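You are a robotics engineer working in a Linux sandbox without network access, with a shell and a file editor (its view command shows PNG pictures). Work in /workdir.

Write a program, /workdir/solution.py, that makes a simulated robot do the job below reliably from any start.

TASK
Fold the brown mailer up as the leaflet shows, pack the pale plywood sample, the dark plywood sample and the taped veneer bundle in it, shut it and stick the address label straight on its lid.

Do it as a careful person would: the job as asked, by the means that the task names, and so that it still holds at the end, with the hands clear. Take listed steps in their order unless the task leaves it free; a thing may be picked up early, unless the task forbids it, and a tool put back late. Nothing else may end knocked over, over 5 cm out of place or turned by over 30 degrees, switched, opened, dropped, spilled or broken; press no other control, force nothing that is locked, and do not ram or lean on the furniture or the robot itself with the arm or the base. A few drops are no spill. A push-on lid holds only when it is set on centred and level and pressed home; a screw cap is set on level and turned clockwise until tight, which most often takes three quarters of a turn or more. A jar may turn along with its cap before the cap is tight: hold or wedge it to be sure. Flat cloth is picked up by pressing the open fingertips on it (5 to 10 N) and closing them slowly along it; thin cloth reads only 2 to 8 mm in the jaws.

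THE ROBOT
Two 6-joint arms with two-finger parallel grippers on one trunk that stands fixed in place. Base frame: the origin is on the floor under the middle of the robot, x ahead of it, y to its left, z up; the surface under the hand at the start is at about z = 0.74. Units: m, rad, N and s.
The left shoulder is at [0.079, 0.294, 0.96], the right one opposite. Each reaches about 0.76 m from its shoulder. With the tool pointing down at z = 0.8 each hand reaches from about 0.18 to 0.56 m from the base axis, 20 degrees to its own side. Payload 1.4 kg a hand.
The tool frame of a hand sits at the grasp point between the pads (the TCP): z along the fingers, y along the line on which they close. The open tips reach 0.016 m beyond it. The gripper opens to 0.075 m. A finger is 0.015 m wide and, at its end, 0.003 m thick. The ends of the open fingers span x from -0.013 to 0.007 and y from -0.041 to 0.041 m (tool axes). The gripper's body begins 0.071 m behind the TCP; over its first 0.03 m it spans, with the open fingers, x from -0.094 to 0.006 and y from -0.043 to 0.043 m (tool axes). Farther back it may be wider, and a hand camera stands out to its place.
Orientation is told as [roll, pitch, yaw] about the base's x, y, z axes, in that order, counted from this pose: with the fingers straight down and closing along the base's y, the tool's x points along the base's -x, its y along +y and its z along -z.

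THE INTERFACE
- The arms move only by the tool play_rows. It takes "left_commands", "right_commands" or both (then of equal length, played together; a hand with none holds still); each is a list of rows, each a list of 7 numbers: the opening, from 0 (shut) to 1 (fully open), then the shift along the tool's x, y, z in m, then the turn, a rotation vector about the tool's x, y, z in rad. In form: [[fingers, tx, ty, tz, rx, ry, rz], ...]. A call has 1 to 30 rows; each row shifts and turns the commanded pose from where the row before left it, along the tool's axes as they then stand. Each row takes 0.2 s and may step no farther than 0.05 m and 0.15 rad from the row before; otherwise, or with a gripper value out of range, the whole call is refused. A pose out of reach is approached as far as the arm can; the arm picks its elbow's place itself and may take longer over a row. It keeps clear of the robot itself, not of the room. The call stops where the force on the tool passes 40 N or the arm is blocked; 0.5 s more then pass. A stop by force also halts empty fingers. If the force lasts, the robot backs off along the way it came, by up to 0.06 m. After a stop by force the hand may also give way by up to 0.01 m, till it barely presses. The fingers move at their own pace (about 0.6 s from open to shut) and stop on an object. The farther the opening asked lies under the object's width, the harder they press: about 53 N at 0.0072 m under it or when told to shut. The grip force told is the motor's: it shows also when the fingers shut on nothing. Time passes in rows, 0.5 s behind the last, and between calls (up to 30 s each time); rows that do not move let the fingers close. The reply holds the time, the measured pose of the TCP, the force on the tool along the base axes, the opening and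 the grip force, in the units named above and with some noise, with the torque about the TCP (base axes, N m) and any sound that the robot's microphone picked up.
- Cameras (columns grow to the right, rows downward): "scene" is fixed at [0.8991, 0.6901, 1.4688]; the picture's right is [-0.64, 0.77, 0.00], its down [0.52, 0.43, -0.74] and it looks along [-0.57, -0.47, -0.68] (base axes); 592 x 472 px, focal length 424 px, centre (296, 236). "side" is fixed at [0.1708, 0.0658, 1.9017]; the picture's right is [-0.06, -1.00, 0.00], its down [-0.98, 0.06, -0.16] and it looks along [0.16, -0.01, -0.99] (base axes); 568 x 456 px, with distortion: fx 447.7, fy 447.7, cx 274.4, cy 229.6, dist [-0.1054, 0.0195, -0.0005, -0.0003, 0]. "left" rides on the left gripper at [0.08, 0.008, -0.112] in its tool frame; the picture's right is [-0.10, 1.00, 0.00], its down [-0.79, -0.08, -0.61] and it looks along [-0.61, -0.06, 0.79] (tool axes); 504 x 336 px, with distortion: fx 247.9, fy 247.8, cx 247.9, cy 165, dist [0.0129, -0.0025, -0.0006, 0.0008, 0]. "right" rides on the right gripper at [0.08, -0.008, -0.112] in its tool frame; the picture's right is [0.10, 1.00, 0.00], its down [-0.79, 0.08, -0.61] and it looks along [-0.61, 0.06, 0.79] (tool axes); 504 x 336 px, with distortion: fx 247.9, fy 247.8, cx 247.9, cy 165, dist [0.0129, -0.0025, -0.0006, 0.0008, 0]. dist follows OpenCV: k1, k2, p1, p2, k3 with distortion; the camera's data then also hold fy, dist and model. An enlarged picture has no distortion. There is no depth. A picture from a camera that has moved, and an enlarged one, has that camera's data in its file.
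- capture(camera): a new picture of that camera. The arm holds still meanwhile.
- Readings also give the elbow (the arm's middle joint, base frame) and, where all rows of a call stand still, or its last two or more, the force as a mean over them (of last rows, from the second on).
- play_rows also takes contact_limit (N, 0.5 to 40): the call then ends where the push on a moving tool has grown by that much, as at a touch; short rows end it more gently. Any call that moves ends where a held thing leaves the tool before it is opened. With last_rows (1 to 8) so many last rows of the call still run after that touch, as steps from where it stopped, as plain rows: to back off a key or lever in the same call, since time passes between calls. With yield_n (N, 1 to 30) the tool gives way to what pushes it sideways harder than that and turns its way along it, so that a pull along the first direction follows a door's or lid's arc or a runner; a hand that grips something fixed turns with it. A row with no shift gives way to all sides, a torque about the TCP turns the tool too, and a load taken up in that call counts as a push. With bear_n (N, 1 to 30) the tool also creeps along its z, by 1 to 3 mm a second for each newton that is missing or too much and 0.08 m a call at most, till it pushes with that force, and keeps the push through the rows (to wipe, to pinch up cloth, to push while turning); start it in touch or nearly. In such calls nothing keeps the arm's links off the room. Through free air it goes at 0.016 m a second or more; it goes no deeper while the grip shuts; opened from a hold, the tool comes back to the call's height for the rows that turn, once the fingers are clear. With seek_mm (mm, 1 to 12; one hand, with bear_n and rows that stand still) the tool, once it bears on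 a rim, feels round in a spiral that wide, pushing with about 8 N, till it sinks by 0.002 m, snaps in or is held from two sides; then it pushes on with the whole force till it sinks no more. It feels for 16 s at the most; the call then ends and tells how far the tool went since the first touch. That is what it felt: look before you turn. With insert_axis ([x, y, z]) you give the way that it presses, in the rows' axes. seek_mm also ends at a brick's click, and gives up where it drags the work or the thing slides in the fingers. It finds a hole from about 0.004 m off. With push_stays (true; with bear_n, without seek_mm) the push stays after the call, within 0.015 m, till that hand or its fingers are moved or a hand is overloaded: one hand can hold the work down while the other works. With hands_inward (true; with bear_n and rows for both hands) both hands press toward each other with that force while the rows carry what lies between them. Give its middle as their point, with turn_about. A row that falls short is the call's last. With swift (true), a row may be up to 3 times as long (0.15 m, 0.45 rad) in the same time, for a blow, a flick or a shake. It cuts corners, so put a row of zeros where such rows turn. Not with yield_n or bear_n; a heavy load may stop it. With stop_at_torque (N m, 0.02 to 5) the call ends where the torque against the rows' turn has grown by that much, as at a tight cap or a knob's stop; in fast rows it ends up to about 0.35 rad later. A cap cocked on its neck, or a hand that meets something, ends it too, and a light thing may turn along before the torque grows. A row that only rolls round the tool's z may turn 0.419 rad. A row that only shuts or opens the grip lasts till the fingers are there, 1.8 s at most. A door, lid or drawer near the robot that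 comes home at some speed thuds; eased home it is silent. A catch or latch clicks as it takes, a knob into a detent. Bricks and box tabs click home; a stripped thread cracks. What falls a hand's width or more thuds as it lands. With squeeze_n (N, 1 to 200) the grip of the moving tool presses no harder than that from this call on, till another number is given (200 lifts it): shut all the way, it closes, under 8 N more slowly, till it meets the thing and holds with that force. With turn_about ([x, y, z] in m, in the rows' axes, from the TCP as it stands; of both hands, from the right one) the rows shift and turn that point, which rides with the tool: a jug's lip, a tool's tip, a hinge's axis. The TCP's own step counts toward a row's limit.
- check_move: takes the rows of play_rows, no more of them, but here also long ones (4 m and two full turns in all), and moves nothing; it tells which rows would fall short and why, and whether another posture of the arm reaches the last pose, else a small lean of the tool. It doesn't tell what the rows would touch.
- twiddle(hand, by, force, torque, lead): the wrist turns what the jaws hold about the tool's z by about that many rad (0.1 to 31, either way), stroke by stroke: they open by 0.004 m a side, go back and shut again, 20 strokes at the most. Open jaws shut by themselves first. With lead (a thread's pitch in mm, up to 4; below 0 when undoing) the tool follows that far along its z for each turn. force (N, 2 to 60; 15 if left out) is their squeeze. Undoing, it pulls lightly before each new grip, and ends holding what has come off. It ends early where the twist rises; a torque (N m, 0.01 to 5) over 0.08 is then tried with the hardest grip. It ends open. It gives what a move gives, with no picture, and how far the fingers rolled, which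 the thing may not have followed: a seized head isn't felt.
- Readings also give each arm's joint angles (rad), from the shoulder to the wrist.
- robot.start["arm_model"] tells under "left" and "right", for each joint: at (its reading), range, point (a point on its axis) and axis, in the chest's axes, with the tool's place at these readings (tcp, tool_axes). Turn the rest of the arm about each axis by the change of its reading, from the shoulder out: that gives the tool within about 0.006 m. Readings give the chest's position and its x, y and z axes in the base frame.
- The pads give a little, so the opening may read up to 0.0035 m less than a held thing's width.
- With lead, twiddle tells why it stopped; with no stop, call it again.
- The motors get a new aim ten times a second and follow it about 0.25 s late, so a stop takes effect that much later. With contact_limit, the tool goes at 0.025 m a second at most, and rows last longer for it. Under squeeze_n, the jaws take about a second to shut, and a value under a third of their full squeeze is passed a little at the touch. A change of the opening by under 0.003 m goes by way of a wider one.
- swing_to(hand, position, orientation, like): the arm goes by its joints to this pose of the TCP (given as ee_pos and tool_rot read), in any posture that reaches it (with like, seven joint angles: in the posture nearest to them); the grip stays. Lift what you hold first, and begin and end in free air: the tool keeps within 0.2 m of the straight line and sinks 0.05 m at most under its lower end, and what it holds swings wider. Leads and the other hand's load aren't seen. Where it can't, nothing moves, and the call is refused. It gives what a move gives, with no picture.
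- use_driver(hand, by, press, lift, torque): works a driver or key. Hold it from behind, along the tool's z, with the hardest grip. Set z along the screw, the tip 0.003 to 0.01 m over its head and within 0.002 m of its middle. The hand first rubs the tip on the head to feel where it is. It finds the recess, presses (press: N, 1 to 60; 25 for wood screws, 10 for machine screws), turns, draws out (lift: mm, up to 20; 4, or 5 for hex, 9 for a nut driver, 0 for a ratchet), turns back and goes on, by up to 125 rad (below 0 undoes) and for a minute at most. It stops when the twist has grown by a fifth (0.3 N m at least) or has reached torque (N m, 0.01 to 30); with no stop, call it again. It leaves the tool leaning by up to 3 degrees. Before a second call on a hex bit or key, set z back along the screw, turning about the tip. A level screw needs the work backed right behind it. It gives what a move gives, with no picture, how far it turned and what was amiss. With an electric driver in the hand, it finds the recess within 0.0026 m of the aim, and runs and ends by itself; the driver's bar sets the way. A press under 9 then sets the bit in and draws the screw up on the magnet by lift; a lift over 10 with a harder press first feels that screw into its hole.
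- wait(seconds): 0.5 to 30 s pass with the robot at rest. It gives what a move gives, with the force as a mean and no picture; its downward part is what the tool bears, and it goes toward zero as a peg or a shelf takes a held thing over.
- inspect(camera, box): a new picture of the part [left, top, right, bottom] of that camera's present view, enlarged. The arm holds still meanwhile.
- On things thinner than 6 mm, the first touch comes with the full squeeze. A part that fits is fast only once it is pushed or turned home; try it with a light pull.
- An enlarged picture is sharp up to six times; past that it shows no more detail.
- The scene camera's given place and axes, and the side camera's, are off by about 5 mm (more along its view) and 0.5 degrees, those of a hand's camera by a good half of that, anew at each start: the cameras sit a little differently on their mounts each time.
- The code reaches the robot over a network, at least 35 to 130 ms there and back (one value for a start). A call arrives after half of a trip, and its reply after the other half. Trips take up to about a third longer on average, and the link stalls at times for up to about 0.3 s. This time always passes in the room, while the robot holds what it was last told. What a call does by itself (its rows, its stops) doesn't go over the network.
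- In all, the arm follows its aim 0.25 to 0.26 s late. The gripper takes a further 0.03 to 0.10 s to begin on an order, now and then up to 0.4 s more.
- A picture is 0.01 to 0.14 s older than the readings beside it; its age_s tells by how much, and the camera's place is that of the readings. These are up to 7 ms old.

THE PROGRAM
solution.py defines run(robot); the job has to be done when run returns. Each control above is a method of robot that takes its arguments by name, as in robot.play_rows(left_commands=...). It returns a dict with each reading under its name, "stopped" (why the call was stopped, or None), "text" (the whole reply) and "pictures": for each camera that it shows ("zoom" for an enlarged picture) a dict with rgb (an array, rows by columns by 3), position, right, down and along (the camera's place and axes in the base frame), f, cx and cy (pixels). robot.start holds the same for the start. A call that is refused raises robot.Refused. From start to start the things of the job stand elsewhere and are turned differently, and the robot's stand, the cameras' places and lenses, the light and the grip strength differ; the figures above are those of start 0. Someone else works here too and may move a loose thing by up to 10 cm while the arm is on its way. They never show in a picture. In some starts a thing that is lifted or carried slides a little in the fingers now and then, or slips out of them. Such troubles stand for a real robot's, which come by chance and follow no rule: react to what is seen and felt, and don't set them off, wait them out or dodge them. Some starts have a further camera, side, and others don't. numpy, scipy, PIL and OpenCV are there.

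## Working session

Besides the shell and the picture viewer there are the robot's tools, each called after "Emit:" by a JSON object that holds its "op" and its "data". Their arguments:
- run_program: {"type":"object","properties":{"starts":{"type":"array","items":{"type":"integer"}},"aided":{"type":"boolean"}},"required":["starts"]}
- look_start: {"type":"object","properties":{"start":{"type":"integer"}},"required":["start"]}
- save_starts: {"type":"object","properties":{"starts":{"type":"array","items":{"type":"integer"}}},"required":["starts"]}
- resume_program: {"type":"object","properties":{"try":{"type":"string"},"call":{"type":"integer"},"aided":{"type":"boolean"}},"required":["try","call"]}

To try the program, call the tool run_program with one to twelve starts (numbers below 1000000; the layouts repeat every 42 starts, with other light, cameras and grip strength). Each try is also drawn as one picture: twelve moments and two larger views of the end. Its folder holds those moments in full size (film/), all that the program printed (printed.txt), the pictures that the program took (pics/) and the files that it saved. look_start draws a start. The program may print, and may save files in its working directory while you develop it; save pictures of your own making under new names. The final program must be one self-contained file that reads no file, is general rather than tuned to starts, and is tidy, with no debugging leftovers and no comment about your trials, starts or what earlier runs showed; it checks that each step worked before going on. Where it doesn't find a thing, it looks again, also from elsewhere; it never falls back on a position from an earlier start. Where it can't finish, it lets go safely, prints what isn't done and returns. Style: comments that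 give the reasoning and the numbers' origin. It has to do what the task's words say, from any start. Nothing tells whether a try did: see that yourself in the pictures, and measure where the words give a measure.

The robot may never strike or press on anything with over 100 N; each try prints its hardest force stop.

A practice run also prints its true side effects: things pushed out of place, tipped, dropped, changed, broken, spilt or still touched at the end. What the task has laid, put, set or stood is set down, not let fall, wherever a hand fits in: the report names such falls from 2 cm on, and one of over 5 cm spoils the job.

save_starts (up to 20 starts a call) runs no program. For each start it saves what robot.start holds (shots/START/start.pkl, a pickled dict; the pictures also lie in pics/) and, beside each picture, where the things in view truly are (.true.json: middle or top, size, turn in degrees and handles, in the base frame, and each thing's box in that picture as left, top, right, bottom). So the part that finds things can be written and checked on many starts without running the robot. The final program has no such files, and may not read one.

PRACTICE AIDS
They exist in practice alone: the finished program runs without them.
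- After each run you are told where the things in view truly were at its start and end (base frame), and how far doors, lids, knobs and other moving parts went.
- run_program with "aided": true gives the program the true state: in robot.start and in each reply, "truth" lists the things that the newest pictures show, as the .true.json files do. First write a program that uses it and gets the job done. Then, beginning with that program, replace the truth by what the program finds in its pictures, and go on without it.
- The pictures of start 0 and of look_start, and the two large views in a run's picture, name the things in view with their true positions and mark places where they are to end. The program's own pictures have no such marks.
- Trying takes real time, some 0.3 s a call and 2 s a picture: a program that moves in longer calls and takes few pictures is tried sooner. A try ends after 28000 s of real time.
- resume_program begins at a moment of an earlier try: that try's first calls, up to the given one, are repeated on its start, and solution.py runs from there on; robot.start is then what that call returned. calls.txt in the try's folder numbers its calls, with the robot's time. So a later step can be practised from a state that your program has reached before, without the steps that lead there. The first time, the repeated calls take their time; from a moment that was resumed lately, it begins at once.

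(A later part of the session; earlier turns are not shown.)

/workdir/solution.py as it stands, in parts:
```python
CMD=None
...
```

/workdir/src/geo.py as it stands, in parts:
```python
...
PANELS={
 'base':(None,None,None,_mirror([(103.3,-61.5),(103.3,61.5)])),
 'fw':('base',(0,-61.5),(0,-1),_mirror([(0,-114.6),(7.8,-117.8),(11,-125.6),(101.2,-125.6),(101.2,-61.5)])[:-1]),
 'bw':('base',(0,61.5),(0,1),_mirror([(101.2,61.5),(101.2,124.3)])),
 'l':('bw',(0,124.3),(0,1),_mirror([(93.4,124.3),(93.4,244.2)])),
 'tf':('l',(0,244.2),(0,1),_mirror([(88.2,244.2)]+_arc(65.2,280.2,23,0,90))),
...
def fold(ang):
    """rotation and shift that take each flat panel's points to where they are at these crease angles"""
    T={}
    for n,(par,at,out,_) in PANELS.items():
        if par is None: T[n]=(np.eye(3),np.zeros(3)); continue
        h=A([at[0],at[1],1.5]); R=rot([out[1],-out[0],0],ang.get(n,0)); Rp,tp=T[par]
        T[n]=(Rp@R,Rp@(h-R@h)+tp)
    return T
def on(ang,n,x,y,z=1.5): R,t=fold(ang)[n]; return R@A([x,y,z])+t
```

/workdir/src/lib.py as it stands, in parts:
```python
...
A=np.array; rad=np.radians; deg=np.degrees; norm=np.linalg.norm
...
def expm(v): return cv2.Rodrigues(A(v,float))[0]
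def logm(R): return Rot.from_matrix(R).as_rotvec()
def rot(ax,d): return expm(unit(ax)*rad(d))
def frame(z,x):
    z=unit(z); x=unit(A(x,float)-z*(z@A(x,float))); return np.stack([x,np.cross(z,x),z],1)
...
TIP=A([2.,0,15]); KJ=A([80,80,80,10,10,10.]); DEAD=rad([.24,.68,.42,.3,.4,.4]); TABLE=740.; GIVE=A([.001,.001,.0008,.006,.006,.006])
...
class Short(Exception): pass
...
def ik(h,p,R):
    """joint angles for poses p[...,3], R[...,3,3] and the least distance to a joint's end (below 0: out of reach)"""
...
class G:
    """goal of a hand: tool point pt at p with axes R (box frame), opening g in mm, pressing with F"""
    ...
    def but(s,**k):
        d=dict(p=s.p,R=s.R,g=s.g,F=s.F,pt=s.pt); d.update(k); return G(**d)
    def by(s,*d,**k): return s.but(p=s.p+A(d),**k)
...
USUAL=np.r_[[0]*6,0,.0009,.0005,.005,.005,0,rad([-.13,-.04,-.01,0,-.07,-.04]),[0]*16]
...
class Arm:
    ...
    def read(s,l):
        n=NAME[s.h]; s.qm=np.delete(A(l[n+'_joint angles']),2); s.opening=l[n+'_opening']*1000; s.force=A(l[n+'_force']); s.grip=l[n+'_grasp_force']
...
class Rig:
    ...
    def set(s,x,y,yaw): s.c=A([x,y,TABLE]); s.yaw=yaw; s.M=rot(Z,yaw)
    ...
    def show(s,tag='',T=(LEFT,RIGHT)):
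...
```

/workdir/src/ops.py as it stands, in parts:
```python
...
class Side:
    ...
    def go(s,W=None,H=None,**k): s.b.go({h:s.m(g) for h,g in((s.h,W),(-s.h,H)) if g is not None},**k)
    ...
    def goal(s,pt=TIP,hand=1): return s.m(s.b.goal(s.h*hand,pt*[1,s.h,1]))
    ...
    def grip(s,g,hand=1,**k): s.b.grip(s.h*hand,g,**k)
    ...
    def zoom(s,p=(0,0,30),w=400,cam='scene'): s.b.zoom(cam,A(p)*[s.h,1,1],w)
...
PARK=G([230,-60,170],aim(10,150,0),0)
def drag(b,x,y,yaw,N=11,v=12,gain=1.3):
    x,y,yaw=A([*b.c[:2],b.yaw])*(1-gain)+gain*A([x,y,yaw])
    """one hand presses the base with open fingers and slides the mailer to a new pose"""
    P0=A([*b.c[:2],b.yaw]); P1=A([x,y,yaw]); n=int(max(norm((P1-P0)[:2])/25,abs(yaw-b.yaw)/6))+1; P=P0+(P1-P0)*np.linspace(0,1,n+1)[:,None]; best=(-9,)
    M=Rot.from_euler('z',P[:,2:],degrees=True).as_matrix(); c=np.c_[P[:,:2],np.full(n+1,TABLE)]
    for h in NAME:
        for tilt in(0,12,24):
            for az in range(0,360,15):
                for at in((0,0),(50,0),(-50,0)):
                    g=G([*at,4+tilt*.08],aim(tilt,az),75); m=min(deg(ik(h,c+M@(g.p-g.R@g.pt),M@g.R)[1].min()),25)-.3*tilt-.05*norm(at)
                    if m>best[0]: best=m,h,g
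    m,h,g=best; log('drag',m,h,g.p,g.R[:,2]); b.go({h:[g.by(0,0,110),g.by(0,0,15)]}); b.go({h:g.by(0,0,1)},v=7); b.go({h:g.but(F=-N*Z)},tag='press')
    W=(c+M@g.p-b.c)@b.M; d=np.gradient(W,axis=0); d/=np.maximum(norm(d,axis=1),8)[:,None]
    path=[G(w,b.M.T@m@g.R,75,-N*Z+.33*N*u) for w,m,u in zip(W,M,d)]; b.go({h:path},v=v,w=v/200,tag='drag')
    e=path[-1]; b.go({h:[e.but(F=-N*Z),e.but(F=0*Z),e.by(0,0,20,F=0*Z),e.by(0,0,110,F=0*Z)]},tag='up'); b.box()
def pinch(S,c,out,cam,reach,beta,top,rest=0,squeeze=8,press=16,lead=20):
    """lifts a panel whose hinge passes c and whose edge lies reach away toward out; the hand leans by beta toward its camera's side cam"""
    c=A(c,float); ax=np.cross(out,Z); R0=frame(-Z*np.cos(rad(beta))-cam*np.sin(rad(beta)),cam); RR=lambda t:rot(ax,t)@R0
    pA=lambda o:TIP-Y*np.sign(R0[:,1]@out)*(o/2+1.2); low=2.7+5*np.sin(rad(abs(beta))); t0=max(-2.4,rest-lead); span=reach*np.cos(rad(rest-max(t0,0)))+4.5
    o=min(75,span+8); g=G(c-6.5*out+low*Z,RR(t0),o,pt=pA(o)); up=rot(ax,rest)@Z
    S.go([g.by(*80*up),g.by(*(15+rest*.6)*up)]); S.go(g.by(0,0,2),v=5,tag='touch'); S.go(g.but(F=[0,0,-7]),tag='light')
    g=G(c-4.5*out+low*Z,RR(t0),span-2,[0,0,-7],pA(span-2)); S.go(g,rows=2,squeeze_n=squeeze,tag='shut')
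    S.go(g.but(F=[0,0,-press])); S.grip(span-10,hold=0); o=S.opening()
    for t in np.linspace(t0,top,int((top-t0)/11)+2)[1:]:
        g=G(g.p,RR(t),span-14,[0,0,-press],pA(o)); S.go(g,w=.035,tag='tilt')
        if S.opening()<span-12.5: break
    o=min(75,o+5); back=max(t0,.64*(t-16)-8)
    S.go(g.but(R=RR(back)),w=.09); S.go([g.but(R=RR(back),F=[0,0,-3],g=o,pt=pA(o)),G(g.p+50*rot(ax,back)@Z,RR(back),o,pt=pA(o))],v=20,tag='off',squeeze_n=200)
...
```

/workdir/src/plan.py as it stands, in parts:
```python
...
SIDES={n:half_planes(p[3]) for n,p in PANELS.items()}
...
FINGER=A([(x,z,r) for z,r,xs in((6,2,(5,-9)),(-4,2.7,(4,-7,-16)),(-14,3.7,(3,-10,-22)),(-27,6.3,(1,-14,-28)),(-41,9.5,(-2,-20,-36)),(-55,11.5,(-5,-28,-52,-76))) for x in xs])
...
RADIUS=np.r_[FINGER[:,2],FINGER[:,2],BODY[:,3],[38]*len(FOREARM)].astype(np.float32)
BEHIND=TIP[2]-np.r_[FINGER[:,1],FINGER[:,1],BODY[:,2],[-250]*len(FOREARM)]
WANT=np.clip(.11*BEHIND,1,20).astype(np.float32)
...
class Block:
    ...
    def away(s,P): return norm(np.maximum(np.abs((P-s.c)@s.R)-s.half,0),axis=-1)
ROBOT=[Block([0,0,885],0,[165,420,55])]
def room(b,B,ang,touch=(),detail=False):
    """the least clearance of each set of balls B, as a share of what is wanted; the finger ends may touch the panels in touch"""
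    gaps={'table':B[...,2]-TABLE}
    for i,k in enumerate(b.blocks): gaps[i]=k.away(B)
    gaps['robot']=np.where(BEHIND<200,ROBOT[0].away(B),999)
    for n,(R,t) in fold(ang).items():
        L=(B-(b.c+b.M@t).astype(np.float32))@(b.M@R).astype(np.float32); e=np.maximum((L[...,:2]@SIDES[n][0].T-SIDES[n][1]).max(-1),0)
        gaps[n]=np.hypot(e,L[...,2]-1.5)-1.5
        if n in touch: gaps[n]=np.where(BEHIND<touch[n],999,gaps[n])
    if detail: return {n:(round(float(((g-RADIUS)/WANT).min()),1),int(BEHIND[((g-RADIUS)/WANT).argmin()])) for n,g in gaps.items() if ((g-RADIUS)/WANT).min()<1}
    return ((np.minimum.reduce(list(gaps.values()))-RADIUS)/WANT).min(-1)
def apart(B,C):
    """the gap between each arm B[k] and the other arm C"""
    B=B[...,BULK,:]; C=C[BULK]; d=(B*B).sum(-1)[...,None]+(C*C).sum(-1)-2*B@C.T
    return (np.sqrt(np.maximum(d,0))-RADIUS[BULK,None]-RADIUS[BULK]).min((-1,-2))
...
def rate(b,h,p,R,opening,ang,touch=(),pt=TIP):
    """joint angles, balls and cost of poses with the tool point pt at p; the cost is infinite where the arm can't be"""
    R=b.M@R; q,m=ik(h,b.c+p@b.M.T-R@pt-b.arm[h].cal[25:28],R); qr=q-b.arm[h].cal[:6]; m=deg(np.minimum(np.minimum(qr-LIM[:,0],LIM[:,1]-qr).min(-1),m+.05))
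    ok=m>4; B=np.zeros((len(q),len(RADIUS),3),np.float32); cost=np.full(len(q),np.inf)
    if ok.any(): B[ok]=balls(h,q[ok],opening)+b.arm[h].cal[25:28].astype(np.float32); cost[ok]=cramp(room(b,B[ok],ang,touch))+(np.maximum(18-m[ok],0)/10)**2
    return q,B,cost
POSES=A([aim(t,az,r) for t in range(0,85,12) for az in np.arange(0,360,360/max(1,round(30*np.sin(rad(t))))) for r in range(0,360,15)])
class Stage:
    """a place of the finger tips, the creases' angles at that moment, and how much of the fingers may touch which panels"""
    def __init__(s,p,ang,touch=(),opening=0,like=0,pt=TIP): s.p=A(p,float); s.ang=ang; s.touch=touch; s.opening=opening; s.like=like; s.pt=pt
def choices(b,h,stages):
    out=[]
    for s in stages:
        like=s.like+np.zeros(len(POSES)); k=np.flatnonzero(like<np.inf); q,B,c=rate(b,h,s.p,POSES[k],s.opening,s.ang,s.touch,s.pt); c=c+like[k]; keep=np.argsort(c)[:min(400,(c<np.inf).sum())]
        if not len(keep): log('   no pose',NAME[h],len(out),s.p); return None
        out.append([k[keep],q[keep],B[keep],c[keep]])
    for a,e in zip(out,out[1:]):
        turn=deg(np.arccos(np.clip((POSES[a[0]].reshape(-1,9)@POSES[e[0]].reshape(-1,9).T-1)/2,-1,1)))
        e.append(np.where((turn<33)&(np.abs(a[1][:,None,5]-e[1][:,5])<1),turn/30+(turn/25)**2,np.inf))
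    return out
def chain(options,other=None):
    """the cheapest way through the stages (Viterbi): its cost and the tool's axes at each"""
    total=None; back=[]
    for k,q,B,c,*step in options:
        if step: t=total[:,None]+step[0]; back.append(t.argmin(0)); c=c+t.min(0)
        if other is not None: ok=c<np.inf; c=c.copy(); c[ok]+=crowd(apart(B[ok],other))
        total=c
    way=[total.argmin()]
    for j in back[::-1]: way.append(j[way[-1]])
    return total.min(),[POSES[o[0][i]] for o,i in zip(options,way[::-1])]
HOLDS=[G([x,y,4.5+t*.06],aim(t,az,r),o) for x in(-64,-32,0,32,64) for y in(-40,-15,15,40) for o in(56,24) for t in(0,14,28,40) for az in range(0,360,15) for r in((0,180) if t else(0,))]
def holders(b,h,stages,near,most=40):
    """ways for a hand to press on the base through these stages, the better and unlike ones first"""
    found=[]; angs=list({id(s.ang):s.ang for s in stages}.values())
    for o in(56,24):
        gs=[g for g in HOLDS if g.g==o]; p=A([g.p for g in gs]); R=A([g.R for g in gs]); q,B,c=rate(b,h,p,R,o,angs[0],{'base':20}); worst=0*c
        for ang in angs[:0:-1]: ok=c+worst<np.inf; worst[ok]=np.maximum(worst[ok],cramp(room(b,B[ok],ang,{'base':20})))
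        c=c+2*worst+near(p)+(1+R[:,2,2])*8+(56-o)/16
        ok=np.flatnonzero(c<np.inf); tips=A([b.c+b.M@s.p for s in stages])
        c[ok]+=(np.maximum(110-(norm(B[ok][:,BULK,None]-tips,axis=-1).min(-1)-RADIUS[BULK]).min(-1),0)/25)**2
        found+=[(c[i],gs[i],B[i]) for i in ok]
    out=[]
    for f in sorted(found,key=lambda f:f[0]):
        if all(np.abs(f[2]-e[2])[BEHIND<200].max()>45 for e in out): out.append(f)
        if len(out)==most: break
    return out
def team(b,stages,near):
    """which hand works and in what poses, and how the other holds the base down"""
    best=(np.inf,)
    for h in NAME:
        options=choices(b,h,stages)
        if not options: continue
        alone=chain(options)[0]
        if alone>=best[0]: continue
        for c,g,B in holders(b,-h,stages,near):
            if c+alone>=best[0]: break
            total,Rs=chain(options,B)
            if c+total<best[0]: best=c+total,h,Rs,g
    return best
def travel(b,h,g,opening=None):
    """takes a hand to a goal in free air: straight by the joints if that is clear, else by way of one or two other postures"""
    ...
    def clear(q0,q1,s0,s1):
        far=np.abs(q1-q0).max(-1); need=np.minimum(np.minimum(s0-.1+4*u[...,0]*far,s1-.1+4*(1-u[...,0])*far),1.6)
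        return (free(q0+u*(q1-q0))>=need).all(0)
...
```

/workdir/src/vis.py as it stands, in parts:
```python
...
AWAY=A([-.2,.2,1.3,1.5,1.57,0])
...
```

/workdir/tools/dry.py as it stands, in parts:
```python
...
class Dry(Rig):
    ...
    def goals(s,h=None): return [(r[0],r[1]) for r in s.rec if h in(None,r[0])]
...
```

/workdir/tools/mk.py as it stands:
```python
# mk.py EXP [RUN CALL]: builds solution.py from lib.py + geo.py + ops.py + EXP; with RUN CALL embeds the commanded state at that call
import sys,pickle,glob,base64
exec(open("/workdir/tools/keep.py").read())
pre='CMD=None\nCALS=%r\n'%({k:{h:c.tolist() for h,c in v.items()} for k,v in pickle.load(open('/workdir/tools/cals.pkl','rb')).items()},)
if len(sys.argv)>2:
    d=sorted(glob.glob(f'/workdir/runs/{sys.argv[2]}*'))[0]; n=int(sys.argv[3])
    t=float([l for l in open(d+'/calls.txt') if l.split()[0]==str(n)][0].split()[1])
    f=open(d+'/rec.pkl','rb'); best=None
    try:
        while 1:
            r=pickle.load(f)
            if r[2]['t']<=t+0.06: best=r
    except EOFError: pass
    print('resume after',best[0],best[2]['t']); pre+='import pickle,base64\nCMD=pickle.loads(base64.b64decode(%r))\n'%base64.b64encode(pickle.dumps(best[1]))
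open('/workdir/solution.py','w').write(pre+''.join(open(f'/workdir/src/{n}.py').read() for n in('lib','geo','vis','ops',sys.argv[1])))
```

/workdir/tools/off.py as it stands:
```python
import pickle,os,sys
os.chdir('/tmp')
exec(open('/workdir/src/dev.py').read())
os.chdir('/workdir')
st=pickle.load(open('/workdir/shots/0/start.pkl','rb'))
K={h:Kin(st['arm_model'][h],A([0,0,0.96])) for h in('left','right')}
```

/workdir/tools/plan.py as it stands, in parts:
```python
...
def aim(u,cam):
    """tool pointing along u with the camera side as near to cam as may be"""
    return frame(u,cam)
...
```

```bash
cd /workdir; python3 - <<'E'
s=open('/workdir/src/plan.py').read()
a=s.index('class Stage:'); b=s.index('def choices')
s=s[:a]+'''class Stage:
    """a place of the finger tips, the creases' angles at that moment, and how much of the fingers may touch which panels"""
    def __init__(s,p,ang,touch=(),opening=0,like=0,pt=TIP): s.p=A(p,float); s.ang=ang; s.touch=touch; s.opening=opening; s.like=like; s.pt=pt
END=A([(x,y*r,z,r) for x,z,r in [(5,13.5,1.4),(-2,13.5,1.4),*FINGER[:8]] for y in(1,-1)])
class Contact(Stage):
    """the shut fingers lie against the outer face of panel n at its point x, y, or gap short of it, with their tip or else their flank"""
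    def __init__(s,n,x,y,ang,gap=0,also=()):
        R,t=fold(ang)[n]; L=A([x,y,0])+(END[:,:3]-TIP)@np.swapaxes(R.T@POSES,1,2); over=(L[...,:2]@SIDES[n][0].T-SIDES[n][1]).max(-1)<END[:,3]
        s.off=np.where(over,L[...,2]+END[:,3],0).max(1); s.n=R[:,2]
        Stage.__init__(s,R@[x,y,0]+t-(s.off+gap)[:,None]*s.n,ang,{k:35 for k in(n,*also)},like=np.where(s.off<13,(np.maximum(s.off-4,0)/4)**2,np.inf))
'''+s[b:]
s=s.replace("q,B,c=rate(b,h,s.p,POSES[k]","q,B,c=rate(b,h,(s.p+0*POSES[:,0])[k],POSES[k]")
s=s.replace("return total.min(),[POSES[o[0][i]] for o,i in zip(options,way[::-1])]","return total.min(),[o[0][i] for o,i in zip(options,way[::-1])]")
s=s.replace("tips=A([b.c+b.M@s.p for s in stages])","tips=A([b.c+b.M@np.atleast_2d(s.p).mean(0) for s in stages])")
s=s.replace("def choices","def goal_at(s,k): return G((s.p+0*POSES[:,0])[k],POSES[k],s.opening,pt=s.pt)\ndef choices")
s=s.replace("def team(b,stages,near):","def team(b,stages,near,best=(np.inf,)):").replace("    best=(np.inf,)\n    for h in NAME:\n        options","    for h in NAME:\n        options").replace("best=c+total,h,Rs,g","best=c+total,h,g,stages,Rs")
open('/workdir/src/plan.py','w').write(s)
o=open('/workdir/src/ops.py').read()
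drag=o[o.index('def drag'):o.index('def pinch')]
open('/workdir/src/ops.py','w').write('''STIFF={'fw':.45,'bw':.5,'l':.45,'tf':.43,'fe':.145,'be':.145,'ow':.3,'wt':.3,'iw':.3,'lw':.27}
def stiffness(n): return STIFF.get(n) or STIFF[n[1:]]
def moment(n,th,rest): return 1000*stiffness(n)*rad(max(0,min(th-rest,.36*th+10)))
def sprung(th): return max(0,.55*(th-10))
def bent(ang,**k): return dict(ang,**k)
class Hinge:
    """the crease of panel n, abreast of its point x, y"""
    def __init__(s,ang,n,x,y):
        parent,at,out,_=PANELS[n]; R,t=fold(ang)[parent]; s.r=(A([x,y])-at)@out; s.name=n; s.x,s.y=x,y
        s.c=R@[*(A([x,y])-s.r*A(out)),1.5]+t; s.e=R@[*out,0]; s.n=R[:,2]
    def out(s,th): return s.e*np.cos(rad(th))+s.n*np.sin(rad(th))
    def at(s,th,r,off): return s.c+r*s.out(th)-(off+1.5)*s.out(th+90)
    def polar(s,p,off):
        a,b=(p-s.c)@s.e,(p-s.c)@s.n; r=np.hypot(a,b); return (deg(np.arctan2(b,a)+np.arcsin(min(1,(off+1.5)/r)))+90)%360-90,r
def between(x,xs,Rs):
    u=np.interp(x,xs,range(len(xs))); i=min(int(u),len(xs)-2); return Rs[i]@expm((u-i)*logm(Rs[i].T@Rs[i+1]))
def hold(b,h,g,N=16):
    travel(b,h,g.but(p=g.p-45*g.R[:,2]),g.g); b.go({h:g.by(0,0,10)}); b.go({h:g.by(0,0,0)},v=6); b.go({h:g.but(F=-N*Z)},tag='hold')
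def unhold(b,h): g=b.goal(h).but(F=0*Z); b.go({h:[g,g.but(p=g.p-45*g.R[:,2])]})
def park(b,*hands):
    for h in hands or NAME: travel(b,h,AWAY)
def sweep(b,h,H,ths,Rs,offs,rest,step,most,lean=12):
    extra=0; aimed=None; goal=ths[-1]; th=ths[0]
    for i in range(24):
        th,r=H.polar(b.at(h),np.interp(th+step/2,ths,offs))
        if th>goal: break
        if aimed is not None:
            lag=aimed-th
            if extra>=most and lag>.8*asked: break
            extra=np.clip(extra+.017*most*(lag-2)*H.r/50,-.3*most,most)
        aimed=min(th+step,goal+4); asked=aimed-th; mid=(th+2*aimed)/3
        F=(moment(H.name,aimed,rest)/H.r+extra)*(H.out(mid+90)-H.out(mid)*np.tan(rad(lean*np.clip((r-H.r)/5+1,0,1.6))))
        b.go({h:G(H.at(aimed,r+np.clip(H.r-r,-3,3),np.interp(aimed,ths,offs)),between(aimed,ths,Rs),0,F)},v=8,tag=f'{H.name}{th:.0f}r{r:.0f}x{extra:.0f}')
    return th
class Push:
    """a fold by one finger tip at the panel's point x, y: the way in, the sweep from first to goal, and the way back out"""
    def __init__(s,b,n,x,y,first,goal,enter,leave,also=(),along=lambda th:{}):
        s.H=Hinge(b.ang,n,x,y); s.ths=np.linspace(first,goal,int((goal-first)/24)+2); s.after=bent(b.ang,**{n:max(sprung(goal),b.ang[n])}); s.k=len(enter)
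        at=lambda th,gap=0:Contact(n,x,y,bent(b.ang,**{n:th},**along(th)),gap,also); back=np.linspace(goal,s.after[n],4)[1:]
        s.stages=enter+[at(th) for th in s.ths]+[at(th,2) for th in back[:-1]]+[at(back[-1],10)]+leave(s.after)
def plan_push(b,pushes,near):
    best=(np.inf,)
    for p in pushes: best=team(b,p.stages,lambda P:near(P,p),best)
    if len(best)==1: return None
    return *best,[p for p in pushes if p.stages is best[3]][0]
def push(b,pushes,near,step=14,most=7):
    plan=plan_push(b,pushes,near)
    if not plan: raise Short('no plan')
    cost,h,g,stages,way,p=plan; n=p.H.name; rest=b.ang[n]; goals=[goal_at(s,k) for s,k in zip(stages,way)]; j=p.k+len(p.ths); log('plan',n,round(cost,1),NAME[h],p.H.x,'hold',g.p,g.R[:,2].round(1),g.g)
    travel(b,h,goals[0],0); hold(b,-h,g)
    for s,e in zip(stages[1:p.k+1],goals[1:]):
        b.go({h:e.but(F=s.n*moment(n,s.ang[n],rest)/norm(e.p-p.H.c)) if isinstance(s,Contact) else e},v=10 if isinstance(s,Contact) else 20,tag='in')
    sweep(b,h,p.H,p.ths,[e.R for e in goals[p.k:j]],[s.off[k] for s,k in zip(stages[p.k:j],way[p.k:])],rest,step,most); b.zoom('scene',p.H.c,400)
    b.go({h:goals[j:]},v=18,tag='out'); unhold(b,-h); b.show('done')
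def front_pushes(b,goal=140):
    r=b.ang['fw']; a=bent(b.ang,fw=max(r,14))
    return [Push(b,'fw',x,-116,max(r+8,32),goal,[Stage([x,-142,60],b.ang),Stage([x,-138,8],b.ang),Stage([x,-119,5.5+max(0,r-20)*.7],a,{'fw':12})],
                 lambda e:[Stage([x,-105,100],e)]) for x in(45,-45)]
def back_pushes(b,goal=140):
    r=b.ang['bw']; out=[]
    for s,n in((1,'r'),(-1,'l')):
        lid=('l',n+'lw',n+'be'); enter=[Stage([s*195,190,25+r],b.ang),Stage([s*150,185,r-4],b.ang),Stage([s*100,177,r-12],b.ang),
               Contact('l',s*84,155,b.ang,0,lid),Contact('l',s*78,130,bent(b.ang,bw=max(r,38)),0,('bw',*lid))]
        out.append(Push(b,'bw',s*74,114.5,max(r,52),goal,enter,lambda e:[Stage([s*130,115,48],e),Stage([s*190,120,70],e)],lid))
    return out
def ear_pushes(b,n,goal=165):
    s=1 if n[0]=='r' else -1; k=1 if n[1]=='b' else -1; r=b.ang[n]; out=[]
    for x,y in((142,100),):
        H=Hinge(b.ang,n,s*x,k*y); clear=lambda e:Stage(H.at(e[n],H.r+12,28)+45*Z,e)
        out.append(Push(b,n,s*x,k*y,r,goal,[clear(b.ang),Contact(n,s*x,k*y,b.ang,16)],lambda e:[clear(e)]))
    return out
def near_hinge(P,p): return norm((P-p.H.c)[:,:2]*[.5,1],axis=1)/30
def pinch_goals(c,out,cam,reach,beta,top,rest,lead):
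    ax=np.cross(out,Z); R0=frame(-Z*np.cos(rad(beta))-cam*np.sin(rad(beta)),cam); t0=max(-2.4,rest-lead); span=reach*np.cos(rad(rest-max(t0,0)))+4.5; low=2.7+5*np.sin(rad(abs(beta)))
    def pose(t,o,F=0): return G(c-4.5*out+low*Z,rot(ax,t)@R0,o,-F*Z,TIP-Y*np.sign(R0[:,1]@out)*(o/2+1.2))
    return pose,t0,span,rot(ax,rest)@Z
def pinch(b,n,spots,squeeze=10,press=16,lead=20):
    """lifts panel n: one finger stands just inside the crease, the other grips the free edge, and the hand tilts about the first"""
    rest=b.ang[n]; best=(np.inf,); tilts=np.arange(0,61,12)
    for c,out,reach,touch in spots:
        for h in NAME:
            for cam in(np.cross(out,Z),np.cross(Z,out)):
                for beta in range(-30,41,10):
                    pose,t0,span,up=pinch_goals(A(c,float),out,cam,reach,beta,0,rest,lead); worst=0
                    for t in [t0,*tilts[tilts>t0]]:
                        g=pose(t,span); cost=rate(b,h,g.p[None],g.R[None],span,bent(b.ang,**{n:max(t,rest)}),touch,g.pt)[2][0]; worst=max(worst,cost)
                        if worst==np.inf: break
                        total=worst+(60-t)/5+((beta-10)/20)**2
                        if t>=max(24,rest+12) and total<best[0]: best=total,h,pose,t0,span,up,out,t,beta
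    if len(best)==1: raise Short('no pinch')
    total,h,pose,t0,span,up,out,top,beta=best; log('pinch',n,round(total,1),NAME[h],'top',top,'beta',beta,pose(0,0).p,pose(0,0).R[:,0]); a=b.arm[h]
    o=min(75,span+8); g=pose(t0,o).by(*-2*out); travel(b,h,g.by(*(35+rest*.5)*up),o)
    b.go({h:g.by(*(12+rest*.6)*up)}); b.go({h:g.by(0,0,2)},v=5); b.go({h:g.but(F=-7*Z)})
    b.go({h:pose(t0,span-2,7)},rows=2,squeeze_n=squeeze,tag='shut'); b.go({h:pose(t0,span-2,press)}); b.grip(h,span-10,hold=0); o=a.opening
    for t in np.linspace(t0,top,int((top-t0)/11)+2)[1:]:
        b.go({h:pose(t,o,press).but(g=span-14)},w=.035,tag='tilt')
        if a.opening<span-12.5: break
    back=max(t0,.64*(t-16)-8); b.go({h:pose(back,o,press).but(g=span-14)},w=.09); g=pose(back,min(75,o+5))
    b.go({h:[g.but(F=-3*Z),g.but(p=g.p-50*g.R[:,2])]},v=20,tag='off',squeeze_n=200)
def back_spots(b): x=116+min(b.ang['bw'],30)/4; return [([s*x,61.5,0],Y,60.6,{n+k:45 for k in('be','ow','lw')}) for s,n in((1,'r'),(-1,'l'))]
def front_spots(b): return [([x,-61.5,0],-Y,64,{'fw':45,'base':20}) for x in(50,-50)]
'''+drag)
E
sed -i "s/for n in('lib','geo','vis','ops',sys.argv\[1\])/for n in('lib','geo','vis','plan','ops',sys.argv[1])/" tools/mk.py
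cat > tools/o.py <<'E'
# offline planner bench
import os,sys,time
os.chdir('/tmp'); CMD=None
for _n in('lib','geo','vis','plan','ops'): exec(open(f'/workdir/src/{_n}.py').read())
os.chdir('/workdir')
class Off(Rig):
    def __init__(s,pose,**ang):
        s.ang=dict({k:0 for k in PANELS},**ang); s.set(*pose); s.blocks=[]; s.arm={h:type('a',(),{'cal':USUAL*0}) for h in NAME}
def taz(R):
    z=R[:,2]; t=deg(np.arccos(-z[2])); az=deg(np.arctan2(z[1],z[0])); r=logm(aim(t,az).T@R)[2]; return f'({t:.0f},{az:.0f},{deg(r):.0f})'
def tell(b,plan,full=1):
    if not plan: print('none'); return
    cost,h,g,stages,way=plan[:5]; print(round(cost,1),NAME[h],'hold',g and (g.p,taz(g.R),g.g))
    if full:
        C=rate(b,-h,g.p[None],g.R[None],g.g,b.ang,{'base':20})[1][0] if g else None
        for s,k in zip(stages,way):
            e=goal_at(s,k); q,B,c=rate(b,h,e.p[None],e.R[None],e.g,s.ang,s.touch,e.pt)
            print('  ',e.p.round(),taz(e.R),deg(q[0]).round(),round(c[0],1),room(b,B[0],s.ang,s.touch,1),g and round(float(apart(B,C)[0])),g and room(b,C,s.ang,{'base':20},1),f'off{s.off[k]:.0f}' if hasattr(s,'off') else '')
def log(*a): VERB and print(*a)
VERB=0
E
cat > /tmp/t.py <<'E'
exec(open('/workdir/tools/o.py').read()); VERB=1
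print(len(POSES),len(HOLDS))
for P in [(420,20,-120)]:
    b=Off(P,bw=30); t=time.time(); tell(b,plan_push(b,back_pushes(b),near_hinge)); print(time.time()-t)
    b=Off(P,bw=70,fw=14); t=time.time(); tell(b,plan_push(b,front_pushes(b),near_hinge)); print(time.time()-t)
    b=Off(P,bw=70,fw=72)
    for n in('rbe','rfe','lbe','lfe'): t=time.time(); tell(b,plan_push(b,ear_pushes(b,n),near_hinge),0); print(time.time()-t)
E
python3 /tmp/t.py
```

```text
3456 6720
   no pose left 2 [100. 177.  18.]
   no pose right 4 [[ 78.  134.2  19.8]
 [ 78.  135.3  18.3]
 [ 78.  138.5  14.2]
 ...
 [ 78.  122.2  35.1]
 [ 78.  125.7  30.6]
 [ 78.  128.7  26.7]]
   no pose left 2 [-100.  177.   18.]
   no pose right 1 [-150.  185.   26.]
none
0.7037014961242676
9.1 left hold (array([64. , 40. ,  6.2]), '(28,165,0)', 24)
   [ -45. -142.   60.] (24,90,-90) [ 23.   5. 148.   4.  87.  84.] 0.0 {} 162 {} 
   [ -45. -138.    8.] (24,90,-90) [ 23.  19. 150. -13.  87.  84.] 0.0 {} 157 {} 
   [ -45. -119.    6.] (24,90,-90) [ 24.  22. 146. -11.  87.  84.] 0.0 {} 141 {} 
   [ -45. -113.   23.] (36,80,-105) [ 19.  22. 154. -30.  78.  87.] 0.0 {} 157 {} off8
   [-45. -99.  42.] (36,80,-105) [ 19.  18. 151. -23.  78.  88.] 0.0 {} 144 {} off4
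   [-45. -79.  53.] (36,80,-105) [ 20.  18. 146. -18.  78.  89.] 0.0 {} 126 {} off2
   [-45. -58.  56.] (36,80,-105) [ 21.  20. 140. -15.  79.  89.] 0.0 {} 108 {} off1
   [-45. -38.  51.] (36,80,-105) [ 21.  24. 136. -14.  79.  90.] 0.0 {} 95 {} off1
   [-45. -21.  38.] (36,80,-105) [ 22.  29. 132. -16.  79.  90.] 0.0 {} 78 {} off0
   [-45. -41.  52.] (36,80,-105) [ 21.  23. 136. -14.  79.  90.] 0.0 {} 96 {} off1
   [-45. -62.  56.] (36,80,-105) [ 21.  19. 142. -15.  79.  89.] 0.0 {} 112 {} off2
   [-45. -92.  49.] (36,80,-105) [ 20.  17. 149. -20.  78.  88.] 0.0 {} 137 {} off3
   [ -45. -105.  100.] (36,80,-105) [ 19.   2. 148.  -4.  78.  88.] 0.0 {} 148 {} 
6.629289388656616
   no pose left 1 [[142.  102.1  27.7]
 [142.  101.6  27.9]
 [142.  105.8  26.3]
 ...
 [142.   94.5  30.5]
 [142.   93.9  30.7]
 [142.   95.2  30.2]]
7.3 right hold (array([-64. ,  15. ,   5.3]), '(14,15,180)', 56)
2.364917039871216
6.4 right hold (array([-64. , -40. ,   4.5]), '(0,0,-120)', 56)
4.379775285720825
   no pose left 1 [[-142.   107.2   25.8]
 [-142.   112.6   23.9]
 [-142.   117.3   22.1]
 ...
 [-142.    94.5   30.5]
 [-142.    93.9   30.7]
 [-142.    94.6   30.4]]
   no pose right 1 [[-142.   107.2   25.8]
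 [-142.   112.6   23.9]
 [-142.   117.3   22.1]
 ...
 [-142.    94.5   30.5]
 [-142.    93.9   30.7]
 [-142.    94.6   30.4]]
none
0.18204998970031738
4.5 left hold (array([ 64. , -40. ,   4.5]), '(0,0,-60)', 56)
2.164780616760254<string>:81: RuntimeWarning: invalid value encountered in multiply
```

```bash
cd /workdir; python3 - <<'E'
s=open('/workdir/src/plan.py').read()
s=s.replace("def __init__(s,n,x,y,ang,gap=0,also=()):","def __init__(s,n,x,y,ang,gap=0,also=(),most=13):").replace("np.where(s.off<13,","np.where(s.off<most,")
s=s.replace("log('   no pose',NAME[h],len(out),s.p)","log('   no pose',NAME[h],len(out))").replace("worst=0*c","worst=np.zeros(len(c))")
s=s.replace("""L=A([x,y,0])+(END[:,:3]-TIP)@np.swapaxes(R.T@POSES,1,2); over=(L[...,:2]@SIDES[n][0].T-SIDES[n][1]).max(-1)<END[:,3]""","""L=A([x,y,0])+(END[:,:3]-TIP)@np.swapaxes(R.T@POSES,1,2)
        over=np.any([(L[...,:2]@SIDES[k][0].T-SIDES[k][1]).max(-1)<END[:,3] for k in(n,*also)],0)""")
open('/workdir/src/plan.py','w').write(s)
s=open('/workdir/src/ops.py').read()
s=s.replace("at=lambda th,gap=0:Contact(n,x,y,bent(b.ang,**{n:th},**along(th)),gap,also)","at=lambda th,gap=0:Contact(n,x,y,bent(b.ang,**{n:th},**along(th)),gap,also,most=22 if th<75 and also else 13)")
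s=s.replace("Contact('l',s*84,155,b.ang,0,lid),Contact('l',s*78,130,bent(b.ang,bw=max(r,38)),0,('bw',*lid))]","Contact('l',s*84,160,bent(b.ang,bw=r+3),0,lid,24),Contact('l',s*80,135,bent(b.ang,bw=max(r,46)),0,('bw',*lid),24)]")
s=s.replace("max(r,52),goal","max(r,58),goal").replace("Stage([s*100,177,r-12],b.ang)","Stage([s*105,180,r-12],b.ang,{k:35 for k in lid})")
s=s.replace("for x,y in((142,100),):","for x,y in((142,102),(151,96)):")
open('/workdir/src/ops.py','w').write(s)
E
cat >> tools/o.py <<'E'
def solo(b,pushes):
    best=(np.inf,'.')
    for p in pushes:
        for h in NAME:
            o=choices(b,h,p.stages)
            if o: best=min(best,(chain(o)[0],NAME[h][0]))
    return best
def amap(f,ang,xs=(480,400,320),ys=(100,0,-100),yaws=(-180,-150,-120,-105,-90)):
    print('    '+' '.join(f'{a:<13}' for a in yaws))
    for x in xs:
        o=''
        for a in yaws:
            for y in ys:
                b=Off((x,y,a),**ang); c,h=solo(b,f(b)); o+=f'{h}{min(c,99):<3.0f}' if c<np.inf else '.   '
            o+='| '
        print(x,o)
E
cat > /tmp/t.py <<'E'
exec(open('/workdir/tools/o.py').read())
print('back30'); amap(back_pushes,dict(bw=30))
print('front'); amap(front_pushes,dict(bw=70,fw=14))
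E
cat > /tmp/t2.py <<'E'
exec(open('/workdir/tools/o.py').read())
for n in('rbe','lbe','rfe','lfe'): print(n); amap(lambda b:ear_pushes(b,n),dict(bw=70,fw=72))
E
export OMP_NUM_THREADS=1; time (python3 /tmp/t2.py > /tmp/o2 & python3 /tmp/t.py; wait; cat /tmp/o2)
```

```text
back30
    -180          -150          -120          -105          -90          
480 .   r11 r9  | r6  r9  .   | .   .   .   | .   .   .   | .   .   .   | 
400 r10 .   r14 | r6  r7  .   | .   .   .   | .   .   .   | .   .   .   | 
320 r9  .   .   | r10 r10 .   | .   .   .   | .   .   .   | .   .   .   | 
front
    -180          -150          -120          -105          -90          
480 l0  l0  l0  | l0  l0  l0  | l1  r0  r0  | r1  l1  r0  | r1  l1  l1  | 
400 l0  l0  l0  | l0  l0  r0  | l2  l2  r1  | l3  r2  r3  | l4  l4  l4  | 
320 l0  l0  l0  | l1  l1  l1  | l6  l10 r8  | .   .   .   | .   .   .   | 
rbe
    -180          -150          -120          -105          -90          
480 r3  l4  l7  | r3  r3  r3  | r3  r3  r3  | r3  r3  r3  | r4  r4  r5  | 
400 .   .   .   | l5  r8  r7  | r3  r3  r3  | r3  r3  r3  | r3  r3  r2  | 
320 .   .   .   | .   .   .   | r5  r6  r5  | r3  r3  r3  | r3  r3  r2  | 
lbe
    -180          -150          -120          -105          -90          
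480 .   .   .   | .   .   .   | .   .   .   | l7  l7  l7  | l5  l4  l4  | 
400 .   .   .   | .   .   .   | l7  l7  l7  | l4  l4  l4  | l2  l3  l3  | 
320 .   r9  r8  | .   .   .   | l3  l4  l5  | l2  l3  l3  | l3  l3  l3  | 
rfe
    -180          -150          -120          -105          -90          
480 l2  r1  l1  | l1  l1  l1  | r1  l0  r0  | r0  r0  r0  | r0  r0  r0  | 
400 l4  l4  r3  | l6  l6  r5  | r3  r3  r4  | r1  r1  r0  | r0  r0  r0  | 
320 l19 l19 l19 | .   .   .   | .   .   .   | .   .   .   | r2  r1  r1  | 
lfe
    -180          -150          -120          -105          -90          
480 l9  l12 l20 | l3  l3  l4  | l1  l1  l1  | l0  l0  l0  | l0  l0  l0  | 
400 l4  l4  l7  | l1  l2  l2  | l0  l0  l0  | l0  l0  l0  | l0  l0  l0  | 
320 l2  l2  l3  | l1  l1  l1  | l0  l0  l0  | l0  l0  l0  | l1  l1  l2  | 
real	6m55.268s
user	9m59.575s
sys	0m2.050s
```

```bash
cd /workdir; cat > /tmp/t.py <<'E'
exec(open('/workdir/tools/o.py').read()); VERB=1
for P,r in (((420,20,-120),30),((420,20,-120),40),((400,0,-90),40),((420,40,-150),30)):
    b=Off(P,bw=r); p=back_pushes(b)[0]; print(P,r,[int((rate(b,1,(s.p+0*POSES[:,0]),POSES,0,s.ang,s.touch)[2]+s.like<np.inf).sum()) for s in p.stages])
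t=time.time(); tell(b,plan_push(b,back_pushes(b),near_hinge)); print(time.time()-t)
E
OMP_NUM_THREADS=1 python3 /tmp/t.py
```

```text
(420, 20, -120) 30 [838, 269, 18, 0, 1, 11, 63, 166, 297, 437, 286, 146, 66, 266, 771]
(420, 20, -120) 40 [823, 311, 73, 0, 1, 11, 63, 166, 297, 437, 286, 146, 66, 266, 771]
(400, 0, -90) 40 [570, 181, 20, 0, 0, 0, 3, 41, 174, 351, 165, 32, 9, 171, 587]
(420, 40, -150) 30 [1004, 329, 34, 2, 16, 37, 125, 265, 403, 528, 398, 245, 115, 335, 648]
   no pose left 3
   no pose left 2
   no pose right 1
none
3.601318597793579
```

```bash
cd /workdir; python3 - <<'E'
s=open('/workdir/src/plan.py').read()
a=s.index('class Stage:'); b=s.index('def chain')
s=s[:a]+'''class Stage:
    """a place of the finger tips, the creases' angles at that moment, and how much of the fingers may touch which panels"""
    def __init__(s,p,ang,touch=(),opening=0,like=None,pt=TIP): s.p=A(p,float); s.ang=ang; s.touch=touch; s.opening=opening; s.like=like; s.pt=pt
    def place(s,R): return s.p+0*R[:,0],s.like(R) if s.like else np.zeros(len(R))
    def goal(s,R): return G(s.place(R[None])[0][0],R,s.opening,pt=s.pt)
END=A([(x,y*r,z,r) for x,z,r in [(5,13.5,1.4),(-2,13.5,1.4),*FINGER[:14]] for y in(1,-1)],np.float32)
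class Contact(Stage):
    """the shut fingers lie against the outer face of panel n at its point x, y, or gap short of it, with their tip or else their flank"""
    def __init__(s,n,x,y,ang,gap=0,also=(),most=13):
        s.R,t=fold(ang)[n]; s.at=A([x,y,0]); s.n=s.R[:,2]; s.gap=gap; s.most=most
        Stage.__init__(s,s.R@s.at+t,ang,{k:60 for k in(n,*also)})
    def off(s,R):
        L=(s.at+(END[:,:3]-TIP)@np.swapaxes(s.R.T@R,1,2)).astype(np.float32).reshape(-1,3); r=np.tile(END[:,3],len(R))
        over=np.any([(SIDES[k][0]@L[:,:2].T-SIDES[k][1][:,None]).max(0)<r for k in s.touch],0)
        return np.where(over,L[:,2]+r,0).reshape(len(R),-1).max(1,initial=0)
    def place(s,R): off=s.off(R); return s.p-(off+s.gap)[:,None]*s.n,np.where(off<s.most,(np.maximum(off-4,0)/(.3*s.most))**2,np.inf)
def choices(b,h,stages):
    out=[]
    for s in stages:
        R=POSES[ik(h,b.c+b.M@s.p-b.M@POSES@s.pt,b.M@POSES)[1]>0]
        if not len(R): return None
        p,like=s.place(R); ok=like<np.inf; R=R[ok]; q,B,c=rate(b,h,p[ok],R,s.opening,s.ang,s.touch,s.pt); c+=like[ok]; keep=np.argsort(c)[:min(400,(c<np.inf).sum())]
        if not len(keep): log('   no pose',NAME[h],len(out)); return None
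        out.append([R[keep],q[keep],B[keep],c[keep]])
    for a,e in zip(out,out[1:]):
        turn=deg(np.arccos(np.clip((a[0].reshape(-1,9)@e[0].reshape(-1,9).T-1)/2,-1,1)))
        e.append(np.where((turn<33)&(np.abs(a[1][:,None,5]-e[1][:,5])<1),turn/30+(turn/25)**2,np.inf))
    return out
'''+s[b:]
s=s.replace("b.M@np.atleast_2d(s.p).mean(0)","b.M@s.p")
a=s.index('def room('); b=s.index('def apart')
s=s[:a]+'''def room(b,B,ang,touch=(),detail=False):
    """the least clearance of each set of balls B, as a share of what is wanted; the finger ends may touch the panels in touch"""
    gaps={'table':B[...,2]-TABLE,'robot':np.where(BEHIND<200,ROBOT[0].away(B),999),**{i:k.away(B) for i,k in enumerate(b.blocks)}}; P=B.reshape(-1,3).T
    for n,(R,t) in fold(ang).items():
        side,reach=SIDES[n]; W=b.M@R@np.c_[np.r_[side.T,[0*reach]],Z]; d=W.T.astype(np.float32)@P-((b.c+b.M@t)@W+[*reach,1.5]).astype(np.float32)[:,None]
        gaps[n]=(np.sqrt(np.maximum(d[:-1].max(0),0)**2+d[-1]**2)-1.5).reshape(B.shape[:-1])
        if n in touch: gaps[n][...,BEHIND<touch[n]]=999
    if detail: return {n:(round(float(((g-RADIUS)/WANT).min()),1),int(BEHIND[((g-RADIUS)/WANT).argmin()])) for n,g in gaps.items() if ((g-RADIUS)/WANT).min()<1}
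    return ((np.minimum.reduce(list(gaps.values()))-RADIUS)/WANT).min(-1)
'''+s[b:]
open('/workdir/src/plan.py','w').write(s)
s=open('/workdir/src/ops.py').read()
s=s.replace("goals=[goal_at(s,k) for s,k in zip(stages,way)]","goals=[s.goal(R) for s,R in zip(stages,way)]").replace("[s.off[k] for s,k in zip(stages[p.k:j],way[p.k:])]","[s.off(R[None])[0] for s,R in zip(stages[p.k:j],way[p.k:])]")
s=s.replace("most=22 if th<75 and also else 13","most=np.interp(th,[60,110],[30,13]) if also else 13")
a=s.index('def back_pushes'); b=s.index('def ear_pushes')
s=s[:a]+'''def back_pushes(b,goal=140,x=86):
    r=b.ang['bw']; out=[]
    for s,n in((1,'r'),(-1,'l')):
        lid=('l',n+'lw',n+'be'); P=lambda ang,x,y,z:on(ang,'bw',s*x,y,z); soft={k:60 for k in lid}
        enter=[Stage(P(b.ang,200,150,30),b.ang),Stage(P(b.ang,160,142,-10),b.ang),Stage(P(b.ang,122,130,-18),b.ang,soft)]
        out.append(Push(b,'bw',s*x,116,max(r,42),goal,enter,lambda e:[Stage(P(e,130,122,-22),e,soft),Stage(P(e,190,130,-20),e)],lid))
    return out
'''+s[b:]
open('/workdir/src/ops.py','w').write(s)
s=open('/workdir/tools/o.py').read()
s=s.replace("e=goal_at(s,k)","e=s.goal(k)").replace("f'off{s.off[k]:.0f}'","f'off{s.off(k[None])[0]:.0f}'")
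s+='''def counts(b,h,stages):
    o=[]
    for s in stages: p,l=s.place(POSES); o.append(int((rate(b,h,p,POSES,s.opening,s.ang,s.touch,s.pt)[2]+l<np.inf).sum()))
    return o
'''
open('/workdir/tools/o.py','w').write(s)
E
cat > /tmp/t.py <<'E'
exec(open('/workdir/tools/o.py').read())
for P in ((400,0,-90),(400,20,-105),(420,20,-120),(420,40,-150)):
  for r in(30,40):
    b=Off(P,bw=r); p=back_pushes(b)[0]; t=time.time(); c=solo(b,[p]); print(P,r,c,round(time.time()-t,1),counts(b,1,p.stages))
b=Off((420,20,-120),bw=36); t=time.time(); tell(b,plan_push(b,back_pushes(b),near_hinge)); print(time.time()-t)
E
OMP_NUM_THREADS=1 python3 /tmp/t.py
```

```text
(400, 0, -90) 30 (np.float64(15.017754560072108), 'r') 0.5 [892, 612, 436, 1, 5, 32, 86, 228, 399, 208, 64, 26, 370, 579]
(400, 0, -90) 40 (np.float64(15.017754560072108), 'r') 0.4 [931, 666, 485, 1, 5, 32, 86, 228, 399, 208, 64, 26, 370, 579]
(400, 20, -105) 30 (np.float64(12.819355245475926), 'r') 0.4 [979, 703, 463, 1, 10, 78, 171, 311, 441, 292, 142, 68, 411, 676]
(400, 20, -105) 40 (np.float64(12.077373842656758), 'r') 0.4 [1035, 744, 490, 1, 10, 78, 171, 311, 441, 292, 142, 68, 411, 676]
(420, 20, -120) 30 (np.float64(11.52840884871053), 'r') 0.4 [1059, 756, 464, 1, 25, 115, 216, 352, 477, 333, 187, 103, 445, 748]
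(420, 20, -120) 40 (np.float64(11.58378420553165), 'r') 0.4 [1094, 781, 489, 1, 25, 115, 216, 352, 477, 333, 187, 103, 445, 748]
(420, 40, -150) 30 (inf, '.') 0.6 [842, 709, 452, 1, 62, 170, 303, 442, 568, 426, 263, 145, 493, 541]
(420, 40, -150) 40 (np.float64(8.96313206927212), 'r') 0.6 [766, 709, 477, 1, 62, 170, 303, 442, 568, 426, 263, 145, 493, 541]
none
1.0502088069915771
```

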